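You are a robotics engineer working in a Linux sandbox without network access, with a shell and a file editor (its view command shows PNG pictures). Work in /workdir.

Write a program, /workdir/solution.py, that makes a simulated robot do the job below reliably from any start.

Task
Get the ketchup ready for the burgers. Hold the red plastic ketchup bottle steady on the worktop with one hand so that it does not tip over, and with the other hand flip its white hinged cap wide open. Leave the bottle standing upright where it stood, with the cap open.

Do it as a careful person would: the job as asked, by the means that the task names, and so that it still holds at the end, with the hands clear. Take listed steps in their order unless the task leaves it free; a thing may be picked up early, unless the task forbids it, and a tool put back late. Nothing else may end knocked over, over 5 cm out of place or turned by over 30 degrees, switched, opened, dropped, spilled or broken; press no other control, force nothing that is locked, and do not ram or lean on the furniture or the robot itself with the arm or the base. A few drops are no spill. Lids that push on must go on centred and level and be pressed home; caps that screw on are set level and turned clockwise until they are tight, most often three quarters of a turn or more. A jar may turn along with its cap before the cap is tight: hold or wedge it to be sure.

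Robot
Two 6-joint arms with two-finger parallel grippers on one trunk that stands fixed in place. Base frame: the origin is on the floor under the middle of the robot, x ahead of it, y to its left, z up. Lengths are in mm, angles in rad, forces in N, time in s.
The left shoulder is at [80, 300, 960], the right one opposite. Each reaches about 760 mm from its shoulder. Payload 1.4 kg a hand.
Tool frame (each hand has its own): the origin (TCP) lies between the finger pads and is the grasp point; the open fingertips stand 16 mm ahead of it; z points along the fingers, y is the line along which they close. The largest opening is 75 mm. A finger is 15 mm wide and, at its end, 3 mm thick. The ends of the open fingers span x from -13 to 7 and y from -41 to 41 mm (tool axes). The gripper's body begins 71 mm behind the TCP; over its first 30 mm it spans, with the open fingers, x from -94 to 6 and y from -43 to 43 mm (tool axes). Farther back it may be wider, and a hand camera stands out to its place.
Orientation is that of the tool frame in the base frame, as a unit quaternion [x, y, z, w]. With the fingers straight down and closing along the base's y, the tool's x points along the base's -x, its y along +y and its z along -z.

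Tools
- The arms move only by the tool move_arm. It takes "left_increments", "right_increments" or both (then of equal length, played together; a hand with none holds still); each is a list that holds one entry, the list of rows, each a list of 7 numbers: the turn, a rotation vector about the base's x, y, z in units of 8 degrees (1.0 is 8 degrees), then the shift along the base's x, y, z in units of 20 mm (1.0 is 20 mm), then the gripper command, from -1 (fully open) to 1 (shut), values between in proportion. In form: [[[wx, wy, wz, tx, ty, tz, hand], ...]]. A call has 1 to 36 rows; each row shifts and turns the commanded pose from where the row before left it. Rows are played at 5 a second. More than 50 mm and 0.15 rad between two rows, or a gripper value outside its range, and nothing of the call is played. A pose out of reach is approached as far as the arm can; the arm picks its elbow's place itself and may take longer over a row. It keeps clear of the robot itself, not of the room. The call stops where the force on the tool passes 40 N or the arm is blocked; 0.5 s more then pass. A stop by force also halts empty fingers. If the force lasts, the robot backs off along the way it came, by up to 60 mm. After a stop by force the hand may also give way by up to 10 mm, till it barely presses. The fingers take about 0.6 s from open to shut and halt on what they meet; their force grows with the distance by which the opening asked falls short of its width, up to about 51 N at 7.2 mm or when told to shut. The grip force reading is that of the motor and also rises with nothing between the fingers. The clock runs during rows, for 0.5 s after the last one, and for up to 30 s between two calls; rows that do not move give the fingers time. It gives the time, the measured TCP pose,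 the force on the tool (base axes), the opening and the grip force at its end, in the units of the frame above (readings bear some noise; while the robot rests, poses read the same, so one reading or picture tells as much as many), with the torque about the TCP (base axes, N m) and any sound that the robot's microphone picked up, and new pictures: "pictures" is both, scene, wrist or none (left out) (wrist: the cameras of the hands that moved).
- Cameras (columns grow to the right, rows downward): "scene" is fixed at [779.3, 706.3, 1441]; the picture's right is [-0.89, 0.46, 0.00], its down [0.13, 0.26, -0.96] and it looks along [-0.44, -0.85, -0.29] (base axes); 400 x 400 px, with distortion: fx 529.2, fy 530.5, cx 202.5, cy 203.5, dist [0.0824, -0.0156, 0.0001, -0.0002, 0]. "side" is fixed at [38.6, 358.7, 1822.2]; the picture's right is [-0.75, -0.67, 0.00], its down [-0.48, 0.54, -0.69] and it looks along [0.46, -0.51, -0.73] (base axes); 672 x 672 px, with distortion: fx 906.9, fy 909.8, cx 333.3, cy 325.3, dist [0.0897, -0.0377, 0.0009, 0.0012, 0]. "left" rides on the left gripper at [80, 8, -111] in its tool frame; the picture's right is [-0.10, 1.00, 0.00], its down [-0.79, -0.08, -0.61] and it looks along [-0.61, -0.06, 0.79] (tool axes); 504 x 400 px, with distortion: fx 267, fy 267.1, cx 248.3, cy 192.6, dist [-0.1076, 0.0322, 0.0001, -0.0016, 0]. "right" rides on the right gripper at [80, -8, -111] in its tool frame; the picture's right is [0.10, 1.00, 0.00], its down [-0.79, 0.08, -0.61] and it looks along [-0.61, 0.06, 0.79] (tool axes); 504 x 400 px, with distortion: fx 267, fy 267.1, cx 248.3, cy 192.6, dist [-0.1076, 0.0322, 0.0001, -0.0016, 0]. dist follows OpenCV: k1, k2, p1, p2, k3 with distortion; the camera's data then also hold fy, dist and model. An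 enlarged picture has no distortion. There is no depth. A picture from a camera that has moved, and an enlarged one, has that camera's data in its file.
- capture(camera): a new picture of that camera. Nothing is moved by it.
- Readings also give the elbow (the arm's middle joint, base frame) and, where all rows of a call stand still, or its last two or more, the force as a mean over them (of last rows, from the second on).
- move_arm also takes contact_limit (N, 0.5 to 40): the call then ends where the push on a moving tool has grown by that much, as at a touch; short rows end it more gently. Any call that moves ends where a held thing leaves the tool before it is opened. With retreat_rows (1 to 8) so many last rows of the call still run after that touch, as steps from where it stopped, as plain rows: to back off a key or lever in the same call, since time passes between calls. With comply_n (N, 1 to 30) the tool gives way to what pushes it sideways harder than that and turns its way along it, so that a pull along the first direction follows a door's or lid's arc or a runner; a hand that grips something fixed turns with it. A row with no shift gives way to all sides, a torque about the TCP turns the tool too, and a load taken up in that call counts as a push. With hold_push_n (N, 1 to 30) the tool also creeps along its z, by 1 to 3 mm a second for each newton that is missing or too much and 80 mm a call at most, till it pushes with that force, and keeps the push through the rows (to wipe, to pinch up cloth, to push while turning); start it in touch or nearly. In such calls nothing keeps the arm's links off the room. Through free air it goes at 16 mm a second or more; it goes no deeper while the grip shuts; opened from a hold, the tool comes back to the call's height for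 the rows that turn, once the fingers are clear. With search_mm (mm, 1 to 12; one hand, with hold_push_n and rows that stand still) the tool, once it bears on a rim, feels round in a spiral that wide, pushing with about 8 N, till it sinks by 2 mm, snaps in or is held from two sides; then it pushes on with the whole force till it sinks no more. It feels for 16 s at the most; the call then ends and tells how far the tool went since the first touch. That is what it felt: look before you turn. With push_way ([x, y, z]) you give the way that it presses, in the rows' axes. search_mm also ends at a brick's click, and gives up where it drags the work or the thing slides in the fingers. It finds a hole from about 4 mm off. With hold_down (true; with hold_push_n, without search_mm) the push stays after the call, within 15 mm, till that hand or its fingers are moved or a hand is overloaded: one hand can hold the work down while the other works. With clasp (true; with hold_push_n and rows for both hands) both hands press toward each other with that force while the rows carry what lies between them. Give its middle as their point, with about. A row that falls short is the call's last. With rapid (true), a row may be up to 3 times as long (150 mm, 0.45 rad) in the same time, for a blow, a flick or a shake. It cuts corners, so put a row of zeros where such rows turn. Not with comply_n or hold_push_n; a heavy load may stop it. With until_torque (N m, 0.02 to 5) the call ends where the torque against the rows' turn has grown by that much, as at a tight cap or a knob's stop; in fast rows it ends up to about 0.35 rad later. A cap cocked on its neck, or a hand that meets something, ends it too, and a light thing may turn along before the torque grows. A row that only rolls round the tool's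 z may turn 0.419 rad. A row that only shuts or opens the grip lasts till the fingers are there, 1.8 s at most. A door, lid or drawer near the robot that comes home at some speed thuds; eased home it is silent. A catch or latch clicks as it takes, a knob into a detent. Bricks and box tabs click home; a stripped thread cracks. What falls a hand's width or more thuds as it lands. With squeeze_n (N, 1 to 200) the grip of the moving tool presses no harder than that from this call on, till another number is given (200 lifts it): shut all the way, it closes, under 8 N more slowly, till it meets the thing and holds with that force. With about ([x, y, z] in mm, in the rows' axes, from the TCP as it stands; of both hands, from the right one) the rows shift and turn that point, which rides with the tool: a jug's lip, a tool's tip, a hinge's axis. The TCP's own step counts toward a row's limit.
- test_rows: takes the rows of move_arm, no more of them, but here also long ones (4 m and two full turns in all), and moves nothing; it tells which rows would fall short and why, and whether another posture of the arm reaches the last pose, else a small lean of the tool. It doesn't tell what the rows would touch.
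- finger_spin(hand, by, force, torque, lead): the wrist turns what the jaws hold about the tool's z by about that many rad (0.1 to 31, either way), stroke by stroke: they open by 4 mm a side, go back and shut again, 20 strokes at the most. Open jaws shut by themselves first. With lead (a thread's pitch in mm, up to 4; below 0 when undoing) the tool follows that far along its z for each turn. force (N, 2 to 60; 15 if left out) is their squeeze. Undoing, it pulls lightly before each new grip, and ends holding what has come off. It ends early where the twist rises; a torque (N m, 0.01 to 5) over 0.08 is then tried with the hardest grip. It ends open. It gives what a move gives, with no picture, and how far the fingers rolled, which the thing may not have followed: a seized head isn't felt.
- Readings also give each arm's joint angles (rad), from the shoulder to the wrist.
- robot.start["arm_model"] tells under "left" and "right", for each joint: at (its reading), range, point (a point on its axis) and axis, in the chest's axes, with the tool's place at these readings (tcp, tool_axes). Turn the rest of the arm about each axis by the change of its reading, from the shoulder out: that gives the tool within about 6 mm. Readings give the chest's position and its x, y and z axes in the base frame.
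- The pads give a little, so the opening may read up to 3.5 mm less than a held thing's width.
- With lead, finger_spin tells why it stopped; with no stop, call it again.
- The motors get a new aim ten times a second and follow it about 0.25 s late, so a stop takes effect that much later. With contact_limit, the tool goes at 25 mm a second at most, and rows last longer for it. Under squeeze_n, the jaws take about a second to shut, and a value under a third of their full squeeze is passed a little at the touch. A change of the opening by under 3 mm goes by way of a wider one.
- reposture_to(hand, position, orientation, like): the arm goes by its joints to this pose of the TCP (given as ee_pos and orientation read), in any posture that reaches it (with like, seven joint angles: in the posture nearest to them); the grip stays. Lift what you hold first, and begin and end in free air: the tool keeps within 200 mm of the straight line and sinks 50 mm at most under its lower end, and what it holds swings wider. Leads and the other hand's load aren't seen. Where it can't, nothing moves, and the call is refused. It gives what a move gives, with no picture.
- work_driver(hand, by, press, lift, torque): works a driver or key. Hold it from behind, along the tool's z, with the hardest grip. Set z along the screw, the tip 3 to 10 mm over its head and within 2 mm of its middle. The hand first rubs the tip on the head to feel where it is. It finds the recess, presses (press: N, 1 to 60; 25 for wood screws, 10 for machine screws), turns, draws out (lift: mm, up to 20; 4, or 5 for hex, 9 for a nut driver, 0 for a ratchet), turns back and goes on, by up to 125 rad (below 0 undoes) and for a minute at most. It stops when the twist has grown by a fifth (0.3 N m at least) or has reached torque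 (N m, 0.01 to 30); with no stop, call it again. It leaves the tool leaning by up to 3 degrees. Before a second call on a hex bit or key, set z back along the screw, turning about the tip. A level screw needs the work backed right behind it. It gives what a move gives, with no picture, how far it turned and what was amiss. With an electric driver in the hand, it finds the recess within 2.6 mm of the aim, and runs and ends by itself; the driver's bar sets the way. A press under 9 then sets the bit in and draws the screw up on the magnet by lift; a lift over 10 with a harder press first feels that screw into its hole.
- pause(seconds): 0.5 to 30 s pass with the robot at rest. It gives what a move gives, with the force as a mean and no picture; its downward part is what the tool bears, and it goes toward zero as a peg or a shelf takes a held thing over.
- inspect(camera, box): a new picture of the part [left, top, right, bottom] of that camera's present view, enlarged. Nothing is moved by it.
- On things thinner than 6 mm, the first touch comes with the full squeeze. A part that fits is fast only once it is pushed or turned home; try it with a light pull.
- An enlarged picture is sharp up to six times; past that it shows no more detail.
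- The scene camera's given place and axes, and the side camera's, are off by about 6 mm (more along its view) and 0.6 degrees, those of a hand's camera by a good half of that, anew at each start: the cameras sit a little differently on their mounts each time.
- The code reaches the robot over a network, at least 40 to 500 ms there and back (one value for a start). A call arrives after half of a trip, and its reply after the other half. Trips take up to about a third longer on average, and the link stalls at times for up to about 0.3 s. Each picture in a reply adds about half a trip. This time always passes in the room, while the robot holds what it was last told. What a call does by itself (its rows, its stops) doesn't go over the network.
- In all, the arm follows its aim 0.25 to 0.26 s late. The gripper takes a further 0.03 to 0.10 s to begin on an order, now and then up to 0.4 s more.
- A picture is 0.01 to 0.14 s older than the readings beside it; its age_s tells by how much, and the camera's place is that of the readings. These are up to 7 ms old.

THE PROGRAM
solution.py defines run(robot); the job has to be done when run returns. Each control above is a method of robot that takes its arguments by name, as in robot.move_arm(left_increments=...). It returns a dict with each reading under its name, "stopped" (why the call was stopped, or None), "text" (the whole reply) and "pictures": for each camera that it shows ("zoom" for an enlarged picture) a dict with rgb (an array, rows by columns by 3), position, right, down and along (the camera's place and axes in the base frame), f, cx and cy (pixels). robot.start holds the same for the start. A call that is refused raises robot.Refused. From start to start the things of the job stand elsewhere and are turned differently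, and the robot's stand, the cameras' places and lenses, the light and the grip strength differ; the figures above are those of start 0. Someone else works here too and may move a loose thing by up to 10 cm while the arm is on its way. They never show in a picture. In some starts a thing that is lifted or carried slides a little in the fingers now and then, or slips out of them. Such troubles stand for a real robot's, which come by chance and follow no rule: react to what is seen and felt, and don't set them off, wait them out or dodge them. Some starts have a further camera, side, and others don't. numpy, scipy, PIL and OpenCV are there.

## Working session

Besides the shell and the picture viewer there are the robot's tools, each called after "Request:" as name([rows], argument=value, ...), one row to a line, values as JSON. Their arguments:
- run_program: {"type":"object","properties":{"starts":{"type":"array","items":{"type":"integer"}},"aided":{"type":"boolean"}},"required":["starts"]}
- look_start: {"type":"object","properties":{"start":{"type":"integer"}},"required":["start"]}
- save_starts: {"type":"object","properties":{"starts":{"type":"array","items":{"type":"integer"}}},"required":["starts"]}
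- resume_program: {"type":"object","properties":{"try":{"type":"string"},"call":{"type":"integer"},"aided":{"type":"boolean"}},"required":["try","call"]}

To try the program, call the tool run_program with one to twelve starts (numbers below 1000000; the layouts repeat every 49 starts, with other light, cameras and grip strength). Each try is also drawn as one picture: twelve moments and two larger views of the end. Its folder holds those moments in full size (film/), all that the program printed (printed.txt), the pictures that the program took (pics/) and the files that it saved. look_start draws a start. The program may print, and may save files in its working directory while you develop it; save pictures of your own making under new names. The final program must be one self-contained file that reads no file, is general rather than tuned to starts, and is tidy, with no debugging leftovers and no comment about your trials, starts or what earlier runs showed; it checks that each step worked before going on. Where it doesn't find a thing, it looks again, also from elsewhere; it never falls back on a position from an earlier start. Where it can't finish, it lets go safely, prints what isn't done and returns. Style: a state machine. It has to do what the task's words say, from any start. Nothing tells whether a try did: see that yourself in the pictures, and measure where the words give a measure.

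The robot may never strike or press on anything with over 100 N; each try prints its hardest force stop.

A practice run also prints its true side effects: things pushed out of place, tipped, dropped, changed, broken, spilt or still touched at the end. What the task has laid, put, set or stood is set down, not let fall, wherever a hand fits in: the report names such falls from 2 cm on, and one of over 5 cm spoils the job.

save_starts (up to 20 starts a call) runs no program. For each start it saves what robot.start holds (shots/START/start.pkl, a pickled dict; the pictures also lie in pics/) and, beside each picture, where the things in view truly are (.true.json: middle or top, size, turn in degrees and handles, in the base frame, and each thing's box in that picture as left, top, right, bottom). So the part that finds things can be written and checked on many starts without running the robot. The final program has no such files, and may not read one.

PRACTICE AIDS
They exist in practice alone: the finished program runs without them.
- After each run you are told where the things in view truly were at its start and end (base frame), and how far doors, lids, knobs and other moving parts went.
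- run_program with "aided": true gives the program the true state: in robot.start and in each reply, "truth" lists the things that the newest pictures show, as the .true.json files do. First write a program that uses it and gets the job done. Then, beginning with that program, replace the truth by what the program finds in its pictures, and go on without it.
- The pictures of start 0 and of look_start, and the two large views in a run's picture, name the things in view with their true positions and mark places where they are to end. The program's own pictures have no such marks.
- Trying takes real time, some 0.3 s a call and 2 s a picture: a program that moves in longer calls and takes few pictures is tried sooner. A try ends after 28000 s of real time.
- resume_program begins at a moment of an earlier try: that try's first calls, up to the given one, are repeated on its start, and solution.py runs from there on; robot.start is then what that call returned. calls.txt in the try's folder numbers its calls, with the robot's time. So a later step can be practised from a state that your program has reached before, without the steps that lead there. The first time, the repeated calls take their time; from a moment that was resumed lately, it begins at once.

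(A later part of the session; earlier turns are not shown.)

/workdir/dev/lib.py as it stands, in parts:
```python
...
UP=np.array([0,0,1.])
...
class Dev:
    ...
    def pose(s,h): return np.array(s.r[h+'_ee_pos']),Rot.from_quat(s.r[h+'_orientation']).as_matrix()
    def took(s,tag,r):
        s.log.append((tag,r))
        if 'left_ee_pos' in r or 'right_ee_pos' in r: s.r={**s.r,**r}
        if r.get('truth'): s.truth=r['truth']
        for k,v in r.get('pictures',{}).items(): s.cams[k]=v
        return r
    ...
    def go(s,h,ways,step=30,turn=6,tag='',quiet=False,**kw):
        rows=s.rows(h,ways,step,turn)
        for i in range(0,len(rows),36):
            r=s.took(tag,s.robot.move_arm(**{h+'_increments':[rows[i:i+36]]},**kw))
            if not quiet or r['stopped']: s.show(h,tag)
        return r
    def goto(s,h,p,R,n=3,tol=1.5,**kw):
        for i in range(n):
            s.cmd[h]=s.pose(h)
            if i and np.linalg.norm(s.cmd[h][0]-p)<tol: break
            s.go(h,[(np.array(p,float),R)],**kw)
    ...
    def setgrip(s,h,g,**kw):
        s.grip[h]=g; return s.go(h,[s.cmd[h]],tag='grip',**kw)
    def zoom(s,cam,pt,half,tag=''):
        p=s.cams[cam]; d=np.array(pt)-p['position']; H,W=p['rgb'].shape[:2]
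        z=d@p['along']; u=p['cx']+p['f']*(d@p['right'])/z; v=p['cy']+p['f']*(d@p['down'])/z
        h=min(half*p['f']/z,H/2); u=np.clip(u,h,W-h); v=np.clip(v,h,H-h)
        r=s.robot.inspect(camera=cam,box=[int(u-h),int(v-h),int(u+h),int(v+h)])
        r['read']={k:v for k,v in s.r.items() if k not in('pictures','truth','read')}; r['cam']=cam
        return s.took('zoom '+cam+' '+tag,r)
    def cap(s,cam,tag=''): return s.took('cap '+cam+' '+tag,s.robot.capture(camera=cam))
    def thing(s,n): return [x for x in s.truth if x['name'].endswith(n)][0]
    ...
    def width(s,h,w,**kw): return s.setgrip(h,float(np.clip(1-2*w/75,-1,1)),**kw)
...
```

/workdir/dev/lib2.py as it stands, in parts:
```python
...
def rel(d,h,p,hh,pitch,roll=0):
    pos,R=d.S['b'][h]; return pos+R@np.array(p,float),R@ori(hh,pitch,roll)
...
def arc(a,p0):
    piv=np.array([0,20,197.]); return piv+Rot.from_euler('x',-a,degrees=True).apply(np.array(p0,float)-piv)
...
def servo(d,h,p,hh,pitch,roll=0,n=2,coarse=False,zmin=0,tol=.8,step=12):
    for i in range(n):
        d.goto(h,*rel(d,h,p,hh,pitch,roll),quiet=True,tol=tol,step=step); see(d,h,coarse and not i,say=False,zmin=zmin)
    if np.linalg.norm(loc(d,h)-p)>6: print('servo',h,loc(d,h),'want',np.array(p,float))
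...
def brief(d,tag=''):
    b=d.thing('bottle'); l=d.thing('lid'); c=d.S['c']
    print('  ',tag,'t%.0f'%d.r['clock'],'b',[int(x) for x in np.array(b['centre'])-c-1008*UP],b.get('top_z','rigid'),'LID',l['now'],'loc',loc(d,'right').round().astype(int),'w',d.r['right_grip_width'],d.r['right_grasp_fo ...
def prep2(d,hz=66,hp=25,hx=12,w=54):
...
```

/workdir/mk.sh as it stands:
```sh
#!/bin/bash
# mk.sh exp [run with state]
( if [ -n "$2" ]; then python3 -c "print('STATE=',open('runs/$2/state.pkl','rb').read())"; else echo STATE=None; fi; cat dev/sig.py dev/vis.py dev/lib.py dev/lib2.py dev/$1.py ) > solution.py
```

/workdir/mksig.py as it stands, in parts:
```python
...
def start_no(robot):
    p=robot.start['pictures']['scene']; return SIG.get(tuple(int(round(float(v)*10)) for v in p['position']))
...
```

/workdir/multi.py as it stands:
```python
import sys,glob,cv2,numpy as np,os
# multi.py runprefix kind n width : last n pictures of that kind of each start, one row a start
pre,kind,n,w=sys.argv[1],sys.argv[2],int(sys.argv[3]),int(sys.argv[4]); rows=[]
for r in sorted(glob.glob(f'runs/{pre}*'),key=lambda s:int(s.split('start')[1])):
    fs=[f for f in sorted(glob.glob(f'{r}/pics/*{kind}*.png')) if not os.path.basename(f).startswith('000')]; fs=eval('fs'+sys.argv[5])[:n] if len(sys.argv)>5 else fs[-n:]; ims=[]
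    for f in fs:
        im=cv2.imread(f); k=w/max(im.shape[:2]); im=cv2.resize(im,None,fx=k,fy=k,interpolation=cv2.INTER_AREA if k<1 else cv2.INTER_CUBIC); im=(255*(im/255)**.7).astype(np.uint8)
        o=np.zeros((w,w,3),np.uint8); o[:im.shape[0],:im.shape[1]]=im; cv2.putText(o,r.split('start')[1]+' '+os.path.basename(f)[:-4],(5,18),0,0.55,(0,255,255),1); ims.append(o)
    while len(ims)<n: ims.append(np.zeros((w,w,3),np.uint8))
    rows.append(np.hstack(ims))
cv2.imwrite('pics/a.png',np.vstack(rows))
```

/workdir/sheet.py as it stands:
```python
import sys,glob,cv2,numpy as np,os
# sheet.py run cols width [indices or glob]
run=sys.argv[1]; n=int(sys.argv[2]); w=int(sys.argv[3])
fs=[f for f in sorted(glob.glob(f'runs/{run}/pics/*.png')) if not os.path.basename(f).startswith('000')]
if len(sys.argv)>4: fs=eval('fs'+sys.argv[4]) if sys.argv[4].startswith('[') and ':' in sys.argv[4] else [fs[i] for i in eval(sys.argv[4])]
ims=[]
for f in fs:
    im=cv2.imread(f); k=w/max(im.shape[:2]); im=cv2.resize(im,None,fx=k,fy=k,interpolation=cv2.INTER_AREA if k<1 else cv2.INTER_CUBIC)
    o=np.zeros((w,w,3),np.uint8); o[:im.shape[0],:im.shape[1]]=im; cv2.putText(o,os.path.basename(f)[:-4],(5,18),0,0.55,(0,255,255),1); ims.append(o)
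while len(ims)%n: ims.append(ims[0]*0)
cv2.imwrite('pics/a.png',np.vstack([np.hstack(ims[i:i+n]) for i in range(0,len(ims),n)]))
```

```bash
cd /workdir && for d in runs/028*; do echo $d; cat $d/printed.txt; done; cat shots/0/pics/*scene.true.json | head -120
```

```text
runs/028_start124
V 2 186 42 1 90 1
    t32 b [-1, -2, 1] 1130.0 LID -0.0 loc [  1 -13 199] w 54.0 0.0 wl 44.3  
   pre t36 b [-1, -2, 1] 1130.0 LID -0.0 loc [  0   2 189] w 42.4 2.4 wl 44.2  
   flick t37 b [-3, -3, 1] 1120.0 LID -0.0 loc [  2   9 256] w 30.9 0.0 wl 44.3  row 2 (right hand): the held thing left
    t37 b [-3, -3, 1] 1120.0 LID -0.0 loc [  1  14 256] w 30.9 0.0 wl 44.3  row 2 (right hand): the held thing left
   pre t42 b [-2, -3, 1] 1119.0 LID -0.0 loc [ -1  -1 183] w 42.0 1.4 wl 44.3  
   flick t43 b [-1, -2, 2] 1110.0 LID 24.2 loc [  2  -8 197] w 36.7 45.2 wl 44.3  
runs/028_start173
V 3 194 48 1 90 1
    t36 b [-2, -3, 1] 1117.0 LID -0.0 loc [ -1 -10 206] w 54.0 0.1 wl 44.6  
   pre t41 b [-2, -3, 1] 1117.0 LID -0.0 loc [  1   2 192] w 48.2 0.0 wl 43.7  
   flick t43 b [-3, -4, 1] 1118.0 LID -0.0 loc [ -1   6 244] w 34.1 2.9 wl 43.7  row 2 (right hand): the held thing left
    t43 b [-3, -3, 1] 1117.0 LID -0.0 loc [  0  10 244] w 34.1 2.9 wl 43.7  row 2 (right hand): the held thing left
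   pre t48 b [-3, -4, 1] 1117.0 LID -0.0 loc [  0   0 194] w 48.3 0.0 wl 43.7  
   flick t50 b [-3, -4, 1] 1117.0 LID -0.0 loc [ -5   0 294] w 31.4 0.1 wl 43.7  
runs/028_start222
V 4 194 44 0 90 1
    t39 b [-2, -2, 1] 1128.0 LID -0.0 loc [  1 -11 202] w 54.3 0.0 wl 44.2  
   pre t43 b [-2, -2, 1] 1128.0 LID -0.0 loc [  0   1 196] w 44.1 0.0 wl 44.0  
   flick t45 b [-1, -1, 1] 1119.0 LID 0.2 loc [ -2   7 276] w 31.0 0.0 wl 44.0  
    t45 b [-1, -1, 1] 1121.0 LID 0.2 loc [ -3   5 276] w 31.0 0.0 wl 44.0  
   pre t51 b [-1, -1, 1] 1120.0 LID 0.2 loc [  0   0 190] w 44.1 0.2 wl 44.0  
   flick t52 b [-1, -1, 1] 1117.0 LID 0.2 loc [ -3   5 245] w 31.1 0.2 wl 44.0  row 1 (right hand): the held thing left
runs/028_start26
V 0 186 48 1 90 1
    t31 b [-1, -1, 0] 1120.0 LID 0.4 loc [  0 -14 212] w 54.0 0.0 wl 44.8  
   pre t34 b [-1, -1, 1] 1124.0 LID 0.1 loc [  0   1 187] w 47.9 0.1 wl 44.8  
   flick t35 b [-2, -1, 1] 1120.0 LID 0.1 loc [  2   7 247] w 30.8 0.0 wl 44.8  row 2 (right hand): the held thing left
    t35 b [-2, -1, 1] 1121.0 LID 0.1 loc [  2   7 247] w 30.8 0.0 wl 44.8  row 2 (right hand): the held thing left
   pre t39 b [-2, -1, 1] 1123.0 LID 0.1 loc [ -1   1 183] w 47.8 0.0 wl 44.5  
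   flick t40 b [-1, 0, 0] 1107.0 LID 47.8 loc [ -2   3 248] w 30.6 0.2 wl 42.5  row 2 (right hand): the held thing left
runs/028_start271
V 5 186 48 0 90 3
    t31 b [-2, -2, 0] 1120.0 LID -0.0 loc [  0 -11 202] w 54.0 0.1 wl 44.2  
   pre t33 b [-2, -2, 0] 1120.0 LID 0.0 loc [  0   1 188] w 48.0 0.0 wl 44.2  
   flick t35 b [-3, -3, 1] 1107.0 LID 0.6 loc [  1   7 249] w 31.2 0.1 wl 44.2  row 3 (right hand): the held thing left
    t35 b [-3, -3, 1] 1107.0 LID 0.6 loc [  1   8 249] w 31.2 0.1 wl 44.2  row 3 (right hand): the held thing left
   pre t38 b [-3, -4, 1] 1107.0 LID 0.6 loc [  0   1 185] w 47.9 0.1 wl 44.2  
   flick t40 b [-2, -3, 1] 1110.0 LID 34.5 loc [ -3   7 243] w 29.2 0.0 wl 43.9  row 3 (right hand): the held thing left
runs/028_start320
V 6 186 39 0 90 1
servo right [ -0.2 -37.1 206.2] want [  0. -40. 212.]
    t34 b [-1, -2, 1] 1125.0 LID -0.0 loc [  0 -11 210] w 53.9 0.1 wl 44.4  
   pre t38 b [-2, -2, 1] 1121.0 LID -0.0 loc [  1   1 185] w 39.9 4.1 wl 44.4  
   flick t40 b [-1, -1, 1] 1110.0 LID 12.7 loc [  1   4 200] w 38.1 50.3 wl 44.2  row 1 (right hand): the force on the to
runs/028_start369
V 7 186 48 0 90 2
servo left [-76.7  -2.4  58.8] want [-75.   0.  67.]
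servo left [-12.5   0.6  54.7] want [-12.   0.  62.]
    t34 b [-1, -1, 1] 1125.0 LID 0.1 loc [  0 -11 208] w 54.0 0.1 wl 44.2  
   pre t38 b [-2, -2, 1] 1118.0 LID -0.0 loc [  1   1 183] w 48.1 0.1 wl 44.2  
   flick t40 b [0, 0, 0] 1107.0 LID 52.7 loc [  0   8 248] w 31.1 0.0 wl 42.2  row 2 (right hand): the held thing left
runs/028_start75
V 1 186 42 0 90 1
    t33 b [-2, -2, 1] 1128.0 LID -0.0 loc [  1 -10 205] w 54.2 0.1 wl 44.2  
   pre t36 b [-2, -2, 1] 1127.0 LID -0.0 loc [  0   1 187] w 42.1 0.1 wl 44.2  
   flick t38 b [-2, -3, 1] 1121.0 LID -0.0 loc [ -1   3 243] w 31.1 0.0 wl 43.7  row 1 (right hand): the held thing left
    t38 b [-2, -3, 1] 1121.0 LID -0.0 loc [ -3   6 243] w 31.1 0.0 wl 43.7  row 1 (right hand): the held thing left
   pre t42 b [-2, -3, 1] 1121.0 LID -0.0 loc [ -1   0 184] w 42.2 0.1 wl 43.6  
   flick t44 b [-5, -6, 1] 1128.0 LID -0.0 loc [ -1   2 253] w 31.1 0.0 wl 43.6  row 1 (right hand): the held thing left
{"time_s": 0.0, "things": [{"name": "tomato ketchup bottle", "centre": [514.0, 23.0, 1008.0], "size": [82.0, 52.0, 195.0], "yaw": 153.0, "tilt": 0, "foot_top_z": [910.0, 1105.0], "box": [119, 270, 175, 392]}, {"name": "tomato ketchup bottle flip lid", "centre": [514.0, 23.0, 1110.0], "handles": [[524.0, 43.0, 1107.0]], "moves": "turns", "axis": [0.89, -0.45, 0.0], "pivot": [505.0, 5.0, 1107.0], "now": -0.0, "shut_open": [0.0, 150.0], "box": [132, 259, 160, 276]}, {"name": "kitchen roll", "centre": [478.0, -517.0, 1025.0], "size": [112.0, 112.0, 230.0], "yaw": -60.0, "tilt": 0, "foot_top_z": [910.0, 1140.0], "box": [50, 164, 104, 268]}, {"name": "bun top", "centre": [731.0, 182.0, 931.0], "corners": [[771.0, 145.0, 927.0], [773.0, 218.0, 931.0], [689.0, 216.0, 929.0], [690.0, 144.0, 927.0]], "top_z": 948.0}]}
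```

View /workdir/start0/pics/000_side.png

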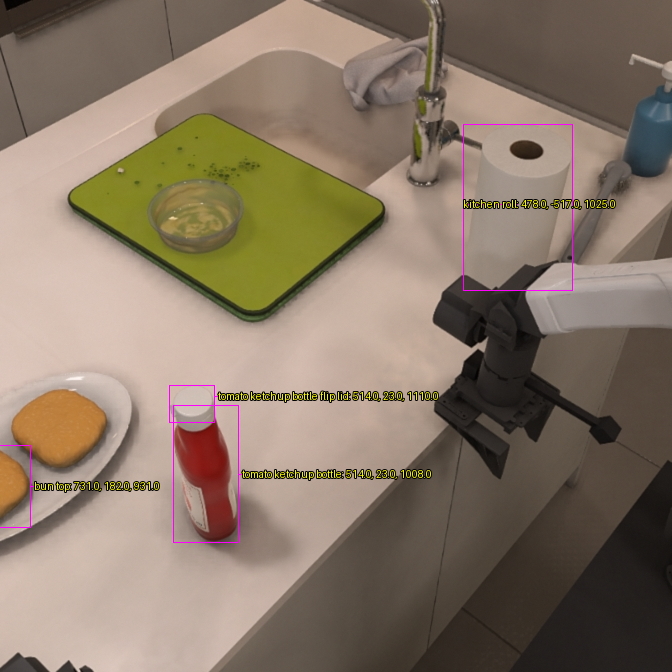

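```bash
cd /workdir && python3 multi.py 028 zoom 4 240 && python3 -c "
import cv2,numpy as np
im=cv2.imread('pics/a.png'); h=im.shape[0]//2; cv2.imwrite('pics/a.png',np.hstack([im[:h],im[h:]]))"
```

```text
(no output)
```

View /workdir/pics/a.png

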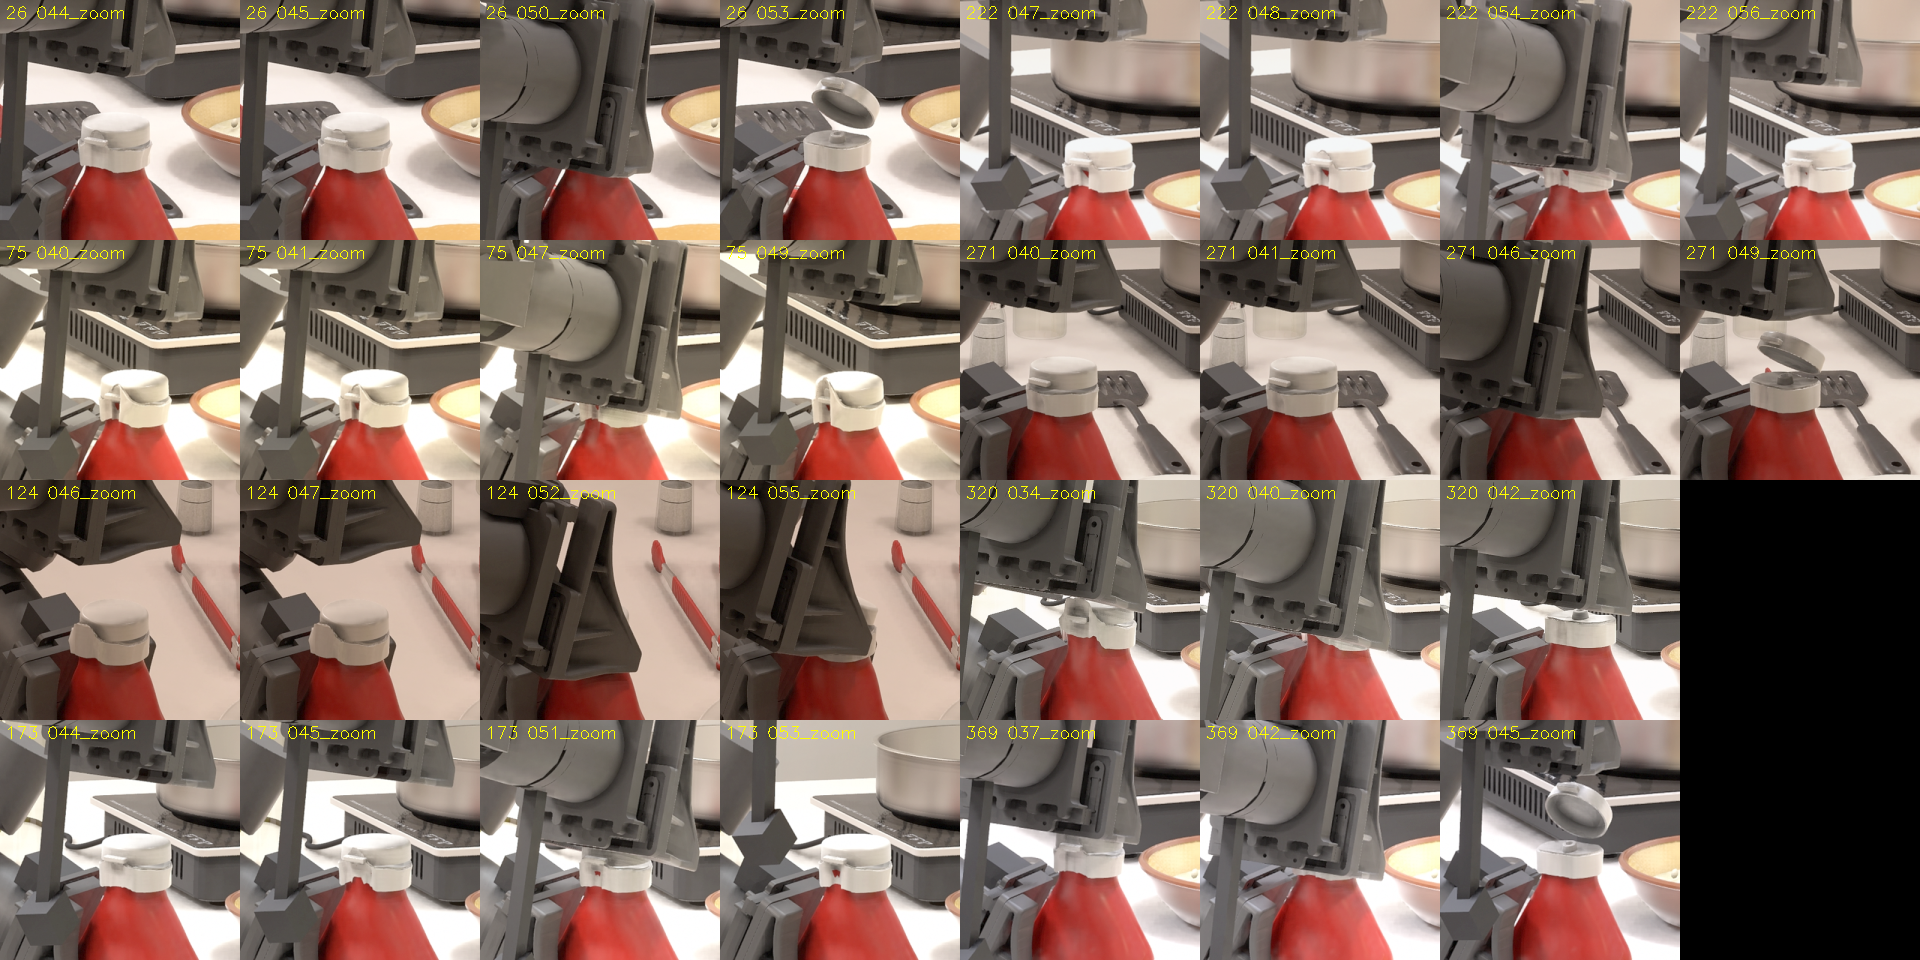

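```bash
cd /workdir && head -c 1500 runs/028_start26/calls.txt; ls runs/028_start26; cat > dev/h1.py <<'EOF'
def exp(d):
    V=start_no(d.robot)//49
    z,wait,up,n,press=[(180,1,90,2,0),(180,0,90,2,0),(180,2,90,3,0),(180,2,90,6,0),(180,2,90,12,0),(176,1,90,2,0),(180,1,90,2,30),(180,2,90,6,30)][V]
    print('V',V,z,wait,up,n,press)
    c,hb,H=prep2(d,hz=62); cc=c+1115*UP
    def look(t=''): d.zoom('scene',cc,70); return brief(d,t)
    def to(y,z,p=3,n=4,**kw): d.goto('right',*rel(d,'right',[0,y,z],H,p),quiet=True,tol=1.2,n=n,step=20,**kw)
    servo(d,'right',[0,-40,212],H,18,coarse=True); piv0=np.array(d.thing('lid')['pivot']); pos0,R0=d.S['b']['right']
    d.setgrip('left',1,squeeze_n=25,quiet=True)
    if press: p,R=d.cmd['left']; d.go('left',[(p-press*UP,R)],quiet=True)
    def upd(): d.S['b']['right']=(pos0+np.array(d.thing('lid')['pivot'])-piv0,R0)
    for k in range(3):
        d.grip['right']=1-2*54/75; upd()
        if k==0: to(-10,205,18,n=1)
        d.cap('right'); upd()
        to(0,z,18,n=5); d.width('right',46,quiet=True,squeeze_n=200); look('pre')
        g=1-2*31/75; ax=d.pose('right')[1][:,1]
        rows=[[0,0,0,0,0,.1,g]]*wait+[[*(-ax*10/8/n),0,0,up/20/n,g]]*n
        d.took('',d.robot.move_arm(right_increments=[[[float(x) for x in r] for r in rows]],rapid=True))
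        a=look('flick')
        if a>5: break
    else: return
    d.cmd['right']=d.pose('right'); d.width('right',56,quiet=True)
    to(-45,235,20,n=2); d.cap('right'); a=look('back'); upd()
    def at(a): p=arc(a,[0,0,201]); return p[1]-4,p[2]+2
    to(*at(a),20,n=5); d.setgrip('right',1,squeeze_n=8,quiet=True); a=look('pinch')
    for b in (70,100,130,155):
        d.cmd['right']=d.pose('right')
        d.go('right',[rel(d,'right',[0,*at(t)],H,20) for t in np.linspace(a,b,4)[1:]],quiet=True); a=look('arc%d'%b)
    d.width('right',56,quiet=True); look('open')
    to(20,250,20,n=1); to(-60,250,20,n=1); d.cap('right')
    d.cmd['left']=d.pose('left')
    if press: p,R=d.cmd['left']; d.go('left',[(p+press*UP,R)],quiet=True)
    d.setgrip('left',-1,quiet=True); look('free'); d.took('',d.robot.pause(seconds=3)); look('end')
EOF
./mk.sh h1
```

```text
1 1.6 s move_arm
2 3.2 s move_arm
3 6.6 s move_arm
4 6.6 s capture
5 10.1 s move_arm
6 10.2 s capture
7 11.9 s move_arm
8 12.8 s move_arm
9 13.5 s move_arm
10 13.6 s capture
11 14.6 s move_arm
12 15.4 s move_arm
13 16.1 s move_arm
14 16.2 s capture
15 18.0 s move_arm
16 18.8 s move_arm
17 18.9 s capture
18 19.7 s move_arm
19 20.5 s move_arm
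20 21.3 s move_arm
21 21.3 s capture
22 23.2 s move_arm
23 23.9 s move_arm
24 24.7 s move_arm
25 24.8 s capture
26 25.7 s move_arm
27 26.4 s move_arm
28 27.2 s move_arm
29 27.2 s capture
30 29.7 s move_arm
31 30.7 s move_arm
32 30.7 s inspect
33 31.7 s move_arm
34 32.5 s move_arm
35 33.5 s move_arm
36 33.5 s inspect
37 34.9 s move_arm
38 35.0 s inspect
39 35.1 s inspect
40 36.5 s move_arm
41 37.2 s move_arm
42 38.0 s move_arm
43 38.8 s move_arm
44 38.8 s inspect
45 40.4 s move_arm
46 40.5 s inspect
calls.txt
film
film.png
out.pkl
pics
printed.txt
solution.py
state.pkl
```

Request:
run_program(starts=[26,75,124,173,222,271,320,369], aided=true)

```text
start 26: the program ran to its end; ended at 62 s after 70 calls; force stops 1, the hardest at 40 N; side effects: none; picture: runs/029_start26/film.png
truly, at the start (base frame, mm): tomato ketchup bottle middle [561.0, 55.0, 1008.0], turned -53.0 degrees; tomato ketchup bottle flip lid middle [561.0, 55.0, 1110.0], turned to -0.0 degrees (shut 0.0, open 150.0); kitchen roll middle [478.0, -417.0, 1025.0], turned -60.0 degrees; dish brush middle [450.0, -625.0, 930.0], turned -78.0 degrees; bun top middle [731.0, 282.0, 931.0]; serving platter middle [732.0, 225.0, 920.0], turned -90.0 degrees; tongs middle [668.0, 566.0, 925.0], turned 92.0 degrees; bun top middle [731.0, 169.0, 931.0]
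truly, at the end (base frame, mm): tomato ketchup bottle middle [562.0, 55.0, 1009.0]; tomato ketchup bottle flip lid middle [565.0, 58.0, 1117.0], turned to 21.1 degrees (shut 0.0, open 150.0); bun top middle [731.0, 169.0, 931.0]; serving platter middle [732.0, 225.0, 920.0], turned -90.0 degrees; bun top middle [731.0, 282.0, 931.0]; mayonnaise tub middle [878.0, -197.0, 946.0], turned -90.0 degrees
truly, parts that move: tomato ketchup bottle flip lid turns from 0 (shut) to 150 (open) degrees: -0 at the start, -0 to 28.4 on the way, 21.1 at the end
V 0 180 1 90 2 0
   pre t37 b [-1, -1, 1] 1123.0 LID -0.0 loc [  0  -1 176] w 45.7 0.0 wl 43.7  
   flick t39 b [-1, -2, 2] 1109.0 LID 12.0 loc [  2 -12 191] w 36.7 41.8 wl 43.6 CLICK 
grip r t39.5 [ 558.6   43.2 1115. ] err [ 3.9  2.7 17.5] [ 1.3 -2.8 -0.2] F [3.8, 2.5, 1.5] w 39.2 20.5 stopped in row 1 (right hand): the force on the tool passed its limit at 40 N (the readings are from after the stop); the commanded pose is now the measured one 
   back t41 b [0, -1, 2] 1110.0 LID 28.3 loc [  1 -45 227] w 56.5 0.1 wl 43.7  
grip r t48.1 [ 570.1   51.3 1127.3] err [4.4 2.  8.5] [ 1.1 -1.7  0.1] F [-4.3, -4.5, -2.7] w 28.4 0.0 stopped in row 1 (right hand): the held thing left the tool; the commanded pose is now the measured one 
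   pinch t48 b [0, -1, 2] 1110.0 LID 18.6 loc [  1   5 221] w 28.4 0.0 wl 43.1  row 1 (right hand): the held thing left
   arc70 t49 b [0, -1, 2] 1110.0 LID 21.2 loc [ -1  10 219] w 10.8 0.0 wl 43.1  
   arc100 t51 b [0, -1, 2] 1110.0 LID 20.7 loc [  0  24 222] w 0.1 25.3 wl 43.1  
   arc130 t52 b [0, -1, 2] 1110.0 LID 20.2 loc [  0  33 212] w 0.1 25.6 wl 43.3  
   arc155 t53 b [0, -1, 2] 1110.0 LID 18.4 loc [  0  36 209] w 0.1 25.0 wl 43.3  
   open t54 b [0, -1, 2] 1110.0 LID 21.0 loc [  1  37 205] w 56.4 0.0 wl 43.3  
   free t58 b [1, 0, 1] 1110.0 LID 21.1 loc [ -1 -58 237] w 56.4 0.1 wl 75.2  
   end t62 b [1, 0, 1] 1110.0 LID 21.1 loc [ -1 -58 237] w 56.4 0.0 wl 75.2

start 75: the program ran to its end; ended at 63 s after 62 calls; force stops 0; side effects: ketchup is still touched; picture: runs/029_start75/film.png
truly, at the start (base frame, mm): tomato ketchup bottle middle [561.0, 55.0, 1008.0], turned -53.0 degrees; tomato ketchup bottle flip lid middle [561.0, 55.0, 1110.0], turned to -0.0 degrees (shut 0.0, open 150.0); kitchen roll middle [478.0, -417.0, 1025.0], turned -60.0 degrees; dish brush middle [450.0, -625.0, 930.0], turned -78.0 degrees; bun top middle [731.0, 282.0, 931.0]; serving platter middle [732.0, 225.0, 920.0], turned -90.0 degrees; tongs middle [668.0, 566.0, 925.0], turned 92.0 degrees; bun top middle [731.0, 169.0, 931.0]
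truly, at the end (base frame, mm): tomato ketchup bottle middle [554.0, 43.0, 1009.0]; tomato ketchup bottle flip lid middle [552.0, 43.0, 1110.0], turned to -0.0 degrees (shut 0.0, open 150.0); bun top middle [731.0, 169.0, 931.0]; serving platter middle [732.0, 225.0, 920.0], turned -90.0 degrees; bun top middle [731.0, 282.0, 931.0]; mayonnaise tub middle [878.0, -197.0, 946.0], turned -90.0 degrees
truly, parts that move: tomato ketchup bottle flip lid turns from 0 (shut) to 150 (open) degrees: -0 at the start, -0 to 0.3 on the way, -0 at the end
V 1 180 0 90 2 0
servo right [  0.1 -28.4 211.3] want [  0. -40. 212.]
   pre t44 b [-1, -2, 1] 1129.0 LID -0.0 loc [  0   0 178] w 45.8 0.2 wl 43.6  
   flick t46 b [-1, -1, 1] 1117.0 LID 0.3 loc [ -1   2 217] w 31.1 0.0 wl 43.6  
   pre t53 b [-1, -2, 1] 1127.0 LID -0.0 loc [  1  -1 177] w 45.9 0.1 wl 43.4  
   flick t54 b [-3, -7, 1] 1119.0 LID -0.0 loc [  5  -3 200] w 38.2 41.3 wl 44.0 CLICK 
   pre t61 b [-3, -7, 1] 1121.0 LID -0.0 loc [  1   0 177] w 46.5 0.0 wl 43.6  
   flick t63 b [-7, -12, 1] 1127.0 LID -0.0 loc [  5   2 217] w 29.4 0.1 wl 43.6

start 124: the program ran to its end; ended at 54 s after 60 calls; force stops 0; side effects: ketchup is still touched; picture: runs/029_start124/film.png
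truly, at the start (base frame, mm): tomato ketchup bottle middle [561.0, 55.0, 1008.0], turned -53.0 degrees; tomato ketchup bottle flip lid middle [561.0, 55.0, 1110.0], turned to -0.0 degrees (shut 0.0, open 150.0); kitchen roll middle [478.0, -417.0, 1025.0], turned -60.0 degrees; bun top middle [731.0, 282.0, 931.0]; serving platter middle [732.0, 225.0, 920.0], turned -90.0 degrees; tongs middle [668.0, 566.0, 925.0], turned 92.0 degrees; bun top middle [731.0, 169.0, 931.0]
truly, at the end (base frame, mm): tomato ketchup bottle middle [555.0, 46.0, 1009.0]; tomato ketchup bottle flip lid middle [549.0, 41.0, 1109.0], turned to 0.1 degrees (shut 0.0, open 150.0); bun top middle [731.0, 169.0, 931.0]; serving platter middle [732.0, 225.0, 920.0], turned -90.0 degrees; bun top middle [731.0, 282.0, 931.0]; mayonnaise tub middle [878.0, -197.0, 946.0], turned -90.0 degrees
truly, parts that move: tomato ketchup bottle flip lid turns from 0 (shut) to 150 (open) degrees: -0 at the start, -0 to 0.3 on the way, 0.1 at the end
V 2 180 2 90 3 0
servo right [  0.3 -37.4 206.4] want [  0. -40. 212.]
   pre t38 b [-2, -3, 0] 1115.0 LID 0.3 loc [  0   0 178] w 46.0 0.0 wl 44.3  
   flick t40 b [-5, -6, 1] 1120.0 LID -0.0 loc [ -3   4 239] w 31.1 0.1 wl 44.3  row 5 (right hand): the held thing left
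   pre t45 b [-5, -7, 1] 1119.0 LID -0.0 loc [  2  -1 178] w 46.0 0.1 wl 44.7  
   flick t47 b [-2, -6, 1] 1115.0 LID 0.3 loc [ -1   2 254] w 31.5 0.0 wl 44.7  row 5 (right hand): the held thing left
   pre t51 b [-3, -5, 1] 1115.0 LID 0.2 loc [  0   0 179] w 46.3 0.0 wl 44.7  
   flick t54 b [-6, -9, 1] 1117.0 LID 0.1 loc [  3   6 237] w 30.9 0.1 wl 44.7  row 5 (right hand): the held thing left

start 173: the program ran to its end; ended at 84 s after 75 calls; force stops 0; side effects: none; picture: runs/029_start173/film.png
truly, at the start (base frame, mm): tomato ketchup bottle middle [561.0, 55.0, 1008.0], turned -53.0 degrees; tomato ketchup bottle flip lid middle [561.0, 55.0, 1110.0], turned to -0.0 degrees (shut 0.0, open 150.0); kitchen roll middle [478.0, -417.0, 1025.0], turned -60.0 degrees; dish brush middle [450.0, -625.0, 930.0], turned -78.0 degrees; bun top middle [731.0, 282.0, 931.0]; serving platter middle [732.0, 225.0, 920.0], turned -90.0 degrees; tongs middle [668.0, 566.0, 925.0], turned 92.0 degrees; bun top middle [731.0, 169.0, 931.0]
truly, at the end (base frame, mm): tomato ketchup bottle middle [558.0, 53.0, 1010.0]; tomato ketchup bottle flip lid middle [571.0, 63.0, 1128.0], turned to 77.1 degrees (shut 0.0, open 150.0); bun top middle [731.0, 169.0, 931.0]; serving platter middle [732.0, 225.0, 920.0], turned -90.0 degrees; bun top middle [731.0, 282.0, 931.0]; mayonnaise tub middle [878.0, -197.0, 946.0], turned -90.0 degrees
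truly, parts that move: tomato ketchup bottle flip lid turns from 0 (shut) to 150 (open) degrees: -0 at the start, -0 to 82.1 on the way, 77.1 at the end
V 3 180 2 90 6 0
   pre t44 b [-2, -2, 1] 1122.0 LID -0.0 loc [  0   1 180] w 45.9 0.1 wl 43.8  
   flick t47 b [-3, -2, 1] 1108.0 LID -0.0 loc [  0 -10 186] w 36.1 45.9 wl 43.6 CLICK 
   pre t53 b [-2, -1, 0] 1106.0 LID 81.1 loc [  0  -1 180] w 46.2 0.2 wl 40.0  
   flick t54 b [-2, -1, 0] 1106.0 LID 81.1 loc [  3  -2 181] w 33.6 3.1 wl 40.1  row 4 (right hand): the held thing left
   back t58 b [-2, -1, 0] 1106.0 LID 81.1 loc [ -1 -46 234] w 56.1 0.0 wl 39.9  
   pinch t65 b [-2, -1, 0] 1106.0 LID 81.2 loc [  1  17 220] w 39.4 6.5 wl 39.9  
   arc70 t66 b [-2, -1, 0] 1106.0 LID 80.3 loc [  1  18 215] w 39.1 5.7 wl 39.9  
   arc100 t68 b [-2, -1, 0] 1106.0 LID 82.1 loc [  1  16 218] w 39.2 6.0 wl 39.9  
   arc130 t70 b [-2, -1, 0] 1106.0 LID 78.5 loc [  0  33 216] w 37.7 6.4 wl 39.9  
   arc155 t73 b [-1, -1, 0] 1106.0 LID 77.1 loc [  1  37 210] w 36.8 3.6 wl 39.9  
   open t74 b [-2, -1, 0] 1106.0 LID 77.1 loc [  1  37 209] w 56.1 0.0 wl 39.9  
   free t79 b [-3, -1, 2] 1109.0 LID 77.1 loc [ -2 -59 246] w 56.1 0.0 wl 74.8  
   end t84 b [-3, -2, 2] 1109.0 LID 77.1 loc [ -2 -59 246] w 56.1 0.0 wl 74.8

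start 222: the program ran to its end; ended at 90 s after 81 calls; force stops 0; side effects: none; picture: runs/029_start222/film.png
truly, at the start (base frame, mm): tomato ketchup bottle middle [561.0, 55.0, 1008.0], turned -53.0 degrees; tomato ketchup bottle flip lid middle [561.0, 55.0, 1110.0], turned to -0.0 degrees (shut 0.0, open 150.0); kitchen roll middle [478.0, -417.0, 1025.0], turned -60.0 degrees; dish brush middle [450.0, -625.0, 930.0], turned -78.0 degrees; bun top middle [731.0, 282.0, 931.0]; serving platter middle [732.0, 225.0, 920.0], turned -90.0 degrees; tongs middle [668.0, 566.0, 925.0], turned 92.0 degrees; bun top middle [731.0, 169.0, 931.0]
truly, at the end (base frame, mm): tomato ketchup bottle middle [562.0, 55.0, 1009.0]; tomato ketchup bottle flip lid middle [565.0, 58.0, 1117.0], turned to 21.1 degrees (shut 0.0, open 150.0); bun top middle [731.0, 169.0, 931.0]; serving platter middle [732.0, 225.0, 920.0], turned -90.0 degrees; bun top middle [731.0, 282.0, 931.0]; mayonnaise tub middle [878.0, -197.0, 946.0], turned -90.0 degrees
truly, parts that move: tomato ketchup bottle flip lid turns from 0 (shut) to 150 (open) degrees: -0 at the start, -0 to 28.7 on the way, 21.1 at the end
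V 4 180 2 90 12 0
   pre t45 b [-2, -2, 1] 1129.0 LID -0.0 loc [  0   1 181] w 46.0 0.1 wl 44.5  
   flick t49 b [0, -1, 1] 1108.0 LID 2.4 loc [  0 -12 186] w 34.7 47.5 wl 44.5 CLICK 
   pre t57 b [0, -1, 2] 1110.0 LID 28.7 loc [  0   1 180] w 45.7 0.0 wl 43.5  
   flick t60 b [0, 0, 2] 1110.0 LID 25.3 loc [  1   5 223] w 30.7 0.0 wl 43.5  row 10 (right hand): the held thing lef
   back t64 b [0, -1, 2] 1110.0 LID 25.5 loc [  1 -45 228] w 55.7 0.1 wl 43.5  
   pinch t72 b [0, -1, 1] 1110.0 LID 14.8 loc [  1   4 213] w 38.8 7.5 wl 43.5  
 r t73.2 [ 573.    55.3 1127.3] err [-6.7 -4.6 -1.6] [ 1.1 -1.5 -0. ] F [7.6, 5.8, 6.2] w 19.9 0.1 stopped in row 1 (right hand): the held thing left the tool; the commanded pose is now the measured one 
   arc70 t73 b [0, -1, 2] 1110.0 LID 17.4 loc [  0   5 218] w 19.9 0.1 wl 43.5  row 1 (right hand): the held thing left
   arc100 t75 b [0, -1, 2] 1110.0 LID 20.7 loc [  0  21 219] w 0.2 12.1 wl 43.5  
   arc130 t77 b [0, -1, 2] 1110.0 LID 21.1 loc [  1  32 213] w 0.2 11.8 wl 43.7  
   arc155 t78 b [0, -1, 2] 1110.0 LID 18.1 loc [ -1  34 205] w 0.2 11.8 wl 43.7  
   open t80 b [0, -1, 2] 1110.0 LID 20.8 loc [  0  35 204] w 55.7 0.0 wl 43.7  
   free t85 b [1, 0, 1] 1110.0 LID 21.0 loc [ -1 -57 237] w 55.7 0.2 wl 74.9  
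   end t89 b [1, 0, 1] 1110.0 LID 21.1 loc [ -1 -57 237] w 55.7 0.2 wl 74.9

start 271: the program ran to its end; ended at 83 s after 89 calls; force stops 0; side effects: ketchup is still touched; picture: runs/029_start271/film.png
truly, at the start (base frame, mm): tomato ketchup bottle middle [561.0, 55.0, 1008.0], turned -53.0 degrees; tomato ketchup bottle flip lid middle [561.0, 55.0, 1110.0], turned to -0.0 degrees (shut 0.0, open 150.0); kitchen roll middle [478.0, -417.0, 1025.0], turned -60.0 degrees; bun top middle [731.0, 282.0, 931.0]; serving platter middle [732.0, 225.0, 920.0], turned -90.0 degrees; tongs middle [668.0, 566.0, 925.0], turned 92.0 degrees; bun top middle [731.0, 169.0, 931.0]
truly, at the end (base frame, mm): tomato ketchup bottle middle [548.0, 43.0, 1011.0]; tomato ketchup bottle flip lid middle [541.0, 37.0, 1127.0], turned to 58.1 degrees (shut 0.0, open 150.0); bun top middle [731.0, 169.0, 931.0]; serving platter middle [732.0, 225.0, 920.0], turned -90.0 degrees; bun top middle [731.0, 282.0, 931.0]; mayonnaise tub middle [878.0, -197.0, 946.0], turned -90.0 degrees; kitchen roll middle [478.0, -417.0, 1025.0], turned -60.0 degrees
truly, parts that move: tomato ketchup bottle flip lid turns from 0 (shut) to 150 (open) degrees: -0 at the start, -0 to 64.8 on the way, 58.1 at the end
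V 5 176 1 90 2 0
   pre t39 b [-2, -2, 1] 1127.0 LID -0.0 loc [  0   1 177] w 45.9 0.0 wl 44.3  
   flick t41 b [-2, -3, 1] 1116.0 LID 0.3 loc [ -1   1 239] w 28.6 0.0 wl 43.7  row 3 (right hand): the held thing left
   pre t47 b [-2, -3, 1] 1116.0 LID 0.3 loc [  0   0 176] w 45.5 0.0 wl 43.7  
   flick t50 b [-2, -4, 1] 1127.0 LID -0.0 loc [  1   5 226] w 30.9 0.0 wl 43.6 CLICK row 3 (right hand): the held thing left
   pre t55 b [-2, -5, 1] 1128.0 LID -0.0 loc [  0   0 174] w 45.8 0.0 wl 43.6  
   flick t58 b [-2, -6, 1] 1108.0 LID 64.8 loc [  0   3 238] w 30.9 0.1 wl 41.6  row 3 (right hand): the held thing left
   back t61 b [-3, -6, 1] 1107.0 LID 64.8 loc [  0 -45 233] w 56.1 0.1 wl 40.5  
   pinch t67 b [-3, -6, 0] 1107.0 LID 64.7 loc [  0  13 220] w 39.5 7.6 wl 40.5  
   arc70 t68 b [-3, -6, 0] 1107.0 LID 64.6 loc [  0  13 220] w 39.2 6.7 wl 40.5  
   arc100 t70 b [-3, -6, 1] 1107.0 LID 63.0 loc [ -1  23 219] w 38.1 6.4 wl 40.3  
   arc130 t72 b [-3, -6, 1] 1107.0 LID 61.4 loc [  0  31 213] w 36.6 5.4 wl 40.4  
   arc155 t74 b [-3, -6, 1] 1107.0 LID 58.2 loc [  0  35 206] w 36.2 5.0 wl 40.1  
   open t75 b [-3, -6, 1] 1107.0 LID 57.9 loc [  1  37 203] w 55.6 0.1 wl 40.0  
   free t79 b [-14, -12, 3] 1111.0 LID 57.9 loc [  0 -61 254] w 55.6 0.0 wl 74.9  
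   end t83 b [-13, -12, 3] 1111.0 LID 58.1 loc [  0 -61 254] w 55.6 0.0 wl 74.9

start 320: the program ran to its end; ended at 76 s after 69 calls; force stops 0; side effects: ketchup is still touched; picture: runs/029_start320/film.png
truly, at the start (base frame, mm): tomato ketchup bottle middle [561.0, 55.0, 1008.0], turned -53.0 degrees; tomato ketchup bottle flip lid middle [561.0, 55.0, 1110.0], turned to -0.0 degrees (shut 0.0, open 150.0); kitchen roll middle [478.0, -417.0, 1025.0], turned -60.0 degrees; dish brush middle [450.0, -625.0, 930.0], turned -78.0 degrees; bun top middle [731.0, 282.0, 931.0]; serving platter middle [732.0, 225.0, 920.0], turned -90.0 degrees; tongs middle [668.0, 566.0, 925.0], turned 92.0 degrees; bun top middle [731.0, 169.0, 931.0]
truly, at the end (base frame, mm): tomato ketchup bottle middle [552.0, 44.0, 1010.0]; tomato ketchup bottle flip lid middle [547.0, 41.0, 1126.0], turned to 53.1 degrees (shut 0.0, open 150.0); bun top middle [731.0, 169.0, 931.0]; serving platter middle [732.0, 225.0, 920.0], turned -90.0 degrees; bun top middle [731.0, 282.0, 931.0]; mayonnaise tub middle [878.0, -197.0, 946.0], turned -90.0 degrees; kitchen roll middle [478.0, -417.0, 1025.0], turned -60.0 degrees
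truly, parts that move: tomato ketchup bottle flip lid turns from 0 (shut) to 150 (open) degrees: -0 at the start, -0 to 57.3 on the way, 53.1 at the end
V 6 180 1 90 2 30
servo right [ -2.  -37.8 206.5] want [  0. -40. 212.]
   pre t45 b [-2, -2, 1] 1125.0 LID -0.0 loc [  0   1 177] w 45.9 0.1 wl 44.0  
   flick t46 b [2, -5, 1] 1109.0 LID 57.3 loc [  4   2 215] w 35.7 24.3 wl 43.7  
   back t50 b [2, -5, 0] 1106.0 LID 57.3 loc [  0 -47 236] w 55.8 0.1 wl 40.2  
   pinch t56 b [2, -6, 0] 1106.0 LID 57.1 loc [  0   9 219] w 39.6 7.4 wl 40.2  
   arc70 t58 b [2, -6, 0] 1106.0 LID 56.4 loc [  0  12 219] w 39.0 5.4 wl 40.2  
   arc100 t60 b [2, -6, 0] 1107.0 LID 55.1 loc [  0  24 218] w 37.7 6.7 wl 40.2  
   arc130 t62 b [2, -6, 0] 1107.0 LID 54.3 loc [  1  32 214] w 36.4 5.5 wl 40.2  
   arc155 t65 b [1, -6, 0] 1106.0 LID 51.8 loc [  0  36 208] w 35.7 6.5 wl 40.2  
   open t66 b [1, -6, 0] 1107.0 LID 51.6 loc [  1  37 205] w 56.5 0.1 wl 40.0  
   free t72 b [-9, -10, 2] 1110.0 LID 51.8 loc [  0 -58 246] w 56.5 0.1 wl 75.3  
   end t76 b [-9, -11, 2] 1111.0 LID 53.1 loc [  0 -58 246] w 56.5 0.0 wl 75.3

start 369: the program ran to its end; ended at 72 s after 71 calls; force stops 1, the hardest at 40 N; side effects: none; picture: runs/029_start369/film.png
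truly, at the start (base frame, mm): tomato ketchup bottle middle [561.0, 55.0, 1008.0], turned -53.0 degrees; tomato ketchup bottle flip lid middle [561.0, 55.0, 1110.0], turned to -0.0 degrees (shut 0.0, open 150.0); kitchen roll middle [478.0, -417.0, 1025.0], turned -60.0 degrees; dish brush middle [450.0, -625.0, 930.0], turned -78.0 degrees; bun top middle [731.0, 282.0, 931.0]; serving platter middle [732.0, 225.0, 920.0], turned -90.0 degrees; tongs middle [668.0, 566.0, 925.0], turned 92.0 degrees; bun top middle [731.0, 169.0, 931.0]
truly, at the end (base frame, mm): tomato ketchup bottle middle [560.0, 54.0, 1009.0]; tomato ketchup bottle flip lid middle [563.0, 56.0, 1116.0], turned to 19.1 degrees (shut 0.0, open 150.0); bun top middle [731.0, 169.0, 931.0]; serving platter middle [732.0, 225.0, 920.0], turned -90.0 degrees; bun top middle [731.0, 282.0, 931.0]; mayonnaise tub middle [878.0, -197.0, 946.0], turned -90.0 degrees
truly, parts that move: tomato ketchup bottle flip lid turns from 0 (shut) to 150 (open) degrees: -0 at the start, -0 to 43.7 on the way, 19.1 at the end
V 7 180 2 90 6 30
servo right [  0.6 -30.4 212.1] want [  0. -40. 212.]
   pre t43 b [-2, -1, 0] 1119.0 LID -0.0 loc [  0   0 179] w 46.0 0.1 wl 43.6  
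   flick t45 b [1, -3, 1] 1109.0 LID 8.0 loc [  4  -1 190] w 33.0 33.8 wl 43.6  row 4 (right hand): the force on the to
   back t48 b [0, -3, 2] 1110.0 LID 43.6 loc [  1 -46 224] w 56.4 0.1 wl 43.0  
grip r t54.3 [ 582.4   60.8 1129.7] err [1.6 2.3 4. ] [ 0.8 -0.8  0.1] F [6.1, 2.5, 3.8] w 28.9 0.1 stopped in row 1 (right hand): the held thing left the tool; the commanded pose is now the measured one 
   pinch t54 b [0, -3, 2] 1110.0 LID 31.7 loc [ -1   7 219] w 28.9 0.1 wl 43.0  row 1 (right hand): the held thing left
   arc70 t56 b [0, -3, 2] 1110.0 LID 27.5 loc [  1  11 226] w 0.2 0.1 wl 43.0  
   arc100 t57 b [0, -3, 2] 1110.0 LID 19.6 loc [ -1  25 216] w 0.2 0.0 wl 43.0  
   arc130 t59 b [0, -3, 2] 1110.0 LID 18.5 loc [  0  32 215] w 0.2 0.1 wl 43.0  
   arc155 t60 b [0, -3, 2] 1110.0 LID 18.8 loc [  1  34 204] w 0.2 0.1 wl 43.0  
   open t62 b [0, -3, 2] 1110.0 LID 18.9 loc [  1  35 202] w 56.4 0.2 wl 43.0  
   free t68 b [-1, -1, 1] 1110.0 LID 19.1 loc [ -2 -58 240] w 56.4 0.1 wl 74.9  
   end t72 b [-1, -1, 1] 1109.0 LID 19.1 loc [ -2 -58 240] w 56.4 0.0 wl 74.9
```

```bash
cd /workdir && python3 sheet.py 029_start320 5 380 '[-15:]' && tail -32 runs/029_start320/calls.txt | tr '\n' ';'
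```

```text
38 43.7 s move_arm;39 44.8 s move_arm;40 45.1 s inspect;41 46.5 s move_arm;42 46.8 s inspect;43 48.2 s move_arm;44 49.5 s move_arm;45 50.5 s move_arm;46 50.7 s capture;47 51.1 s inspect;48 52.5 s move_arm;49 53.5 s move_arm;50 56.3 s move_arm;51 56.5 s inspect;52 58.0 s move_arm;53 58.2 s inspect;54 60.2 s move_arm;55 60.4 s inspect;56 62.4 s move_arm;57 62.6 s inspect;58 64.6 s move_arm;59 64.8 s inspect;60 66.0 s move_arm;61 66.3 s inspect;62 67.8 s move_arm;63 69.5 s move_arm;64 69.7 s capture;65 70.8 s move_arm;66 71.9 s move_arm;67 72.1 s inspect;68 76.0 s pause;69 76.2 s inspect;
```

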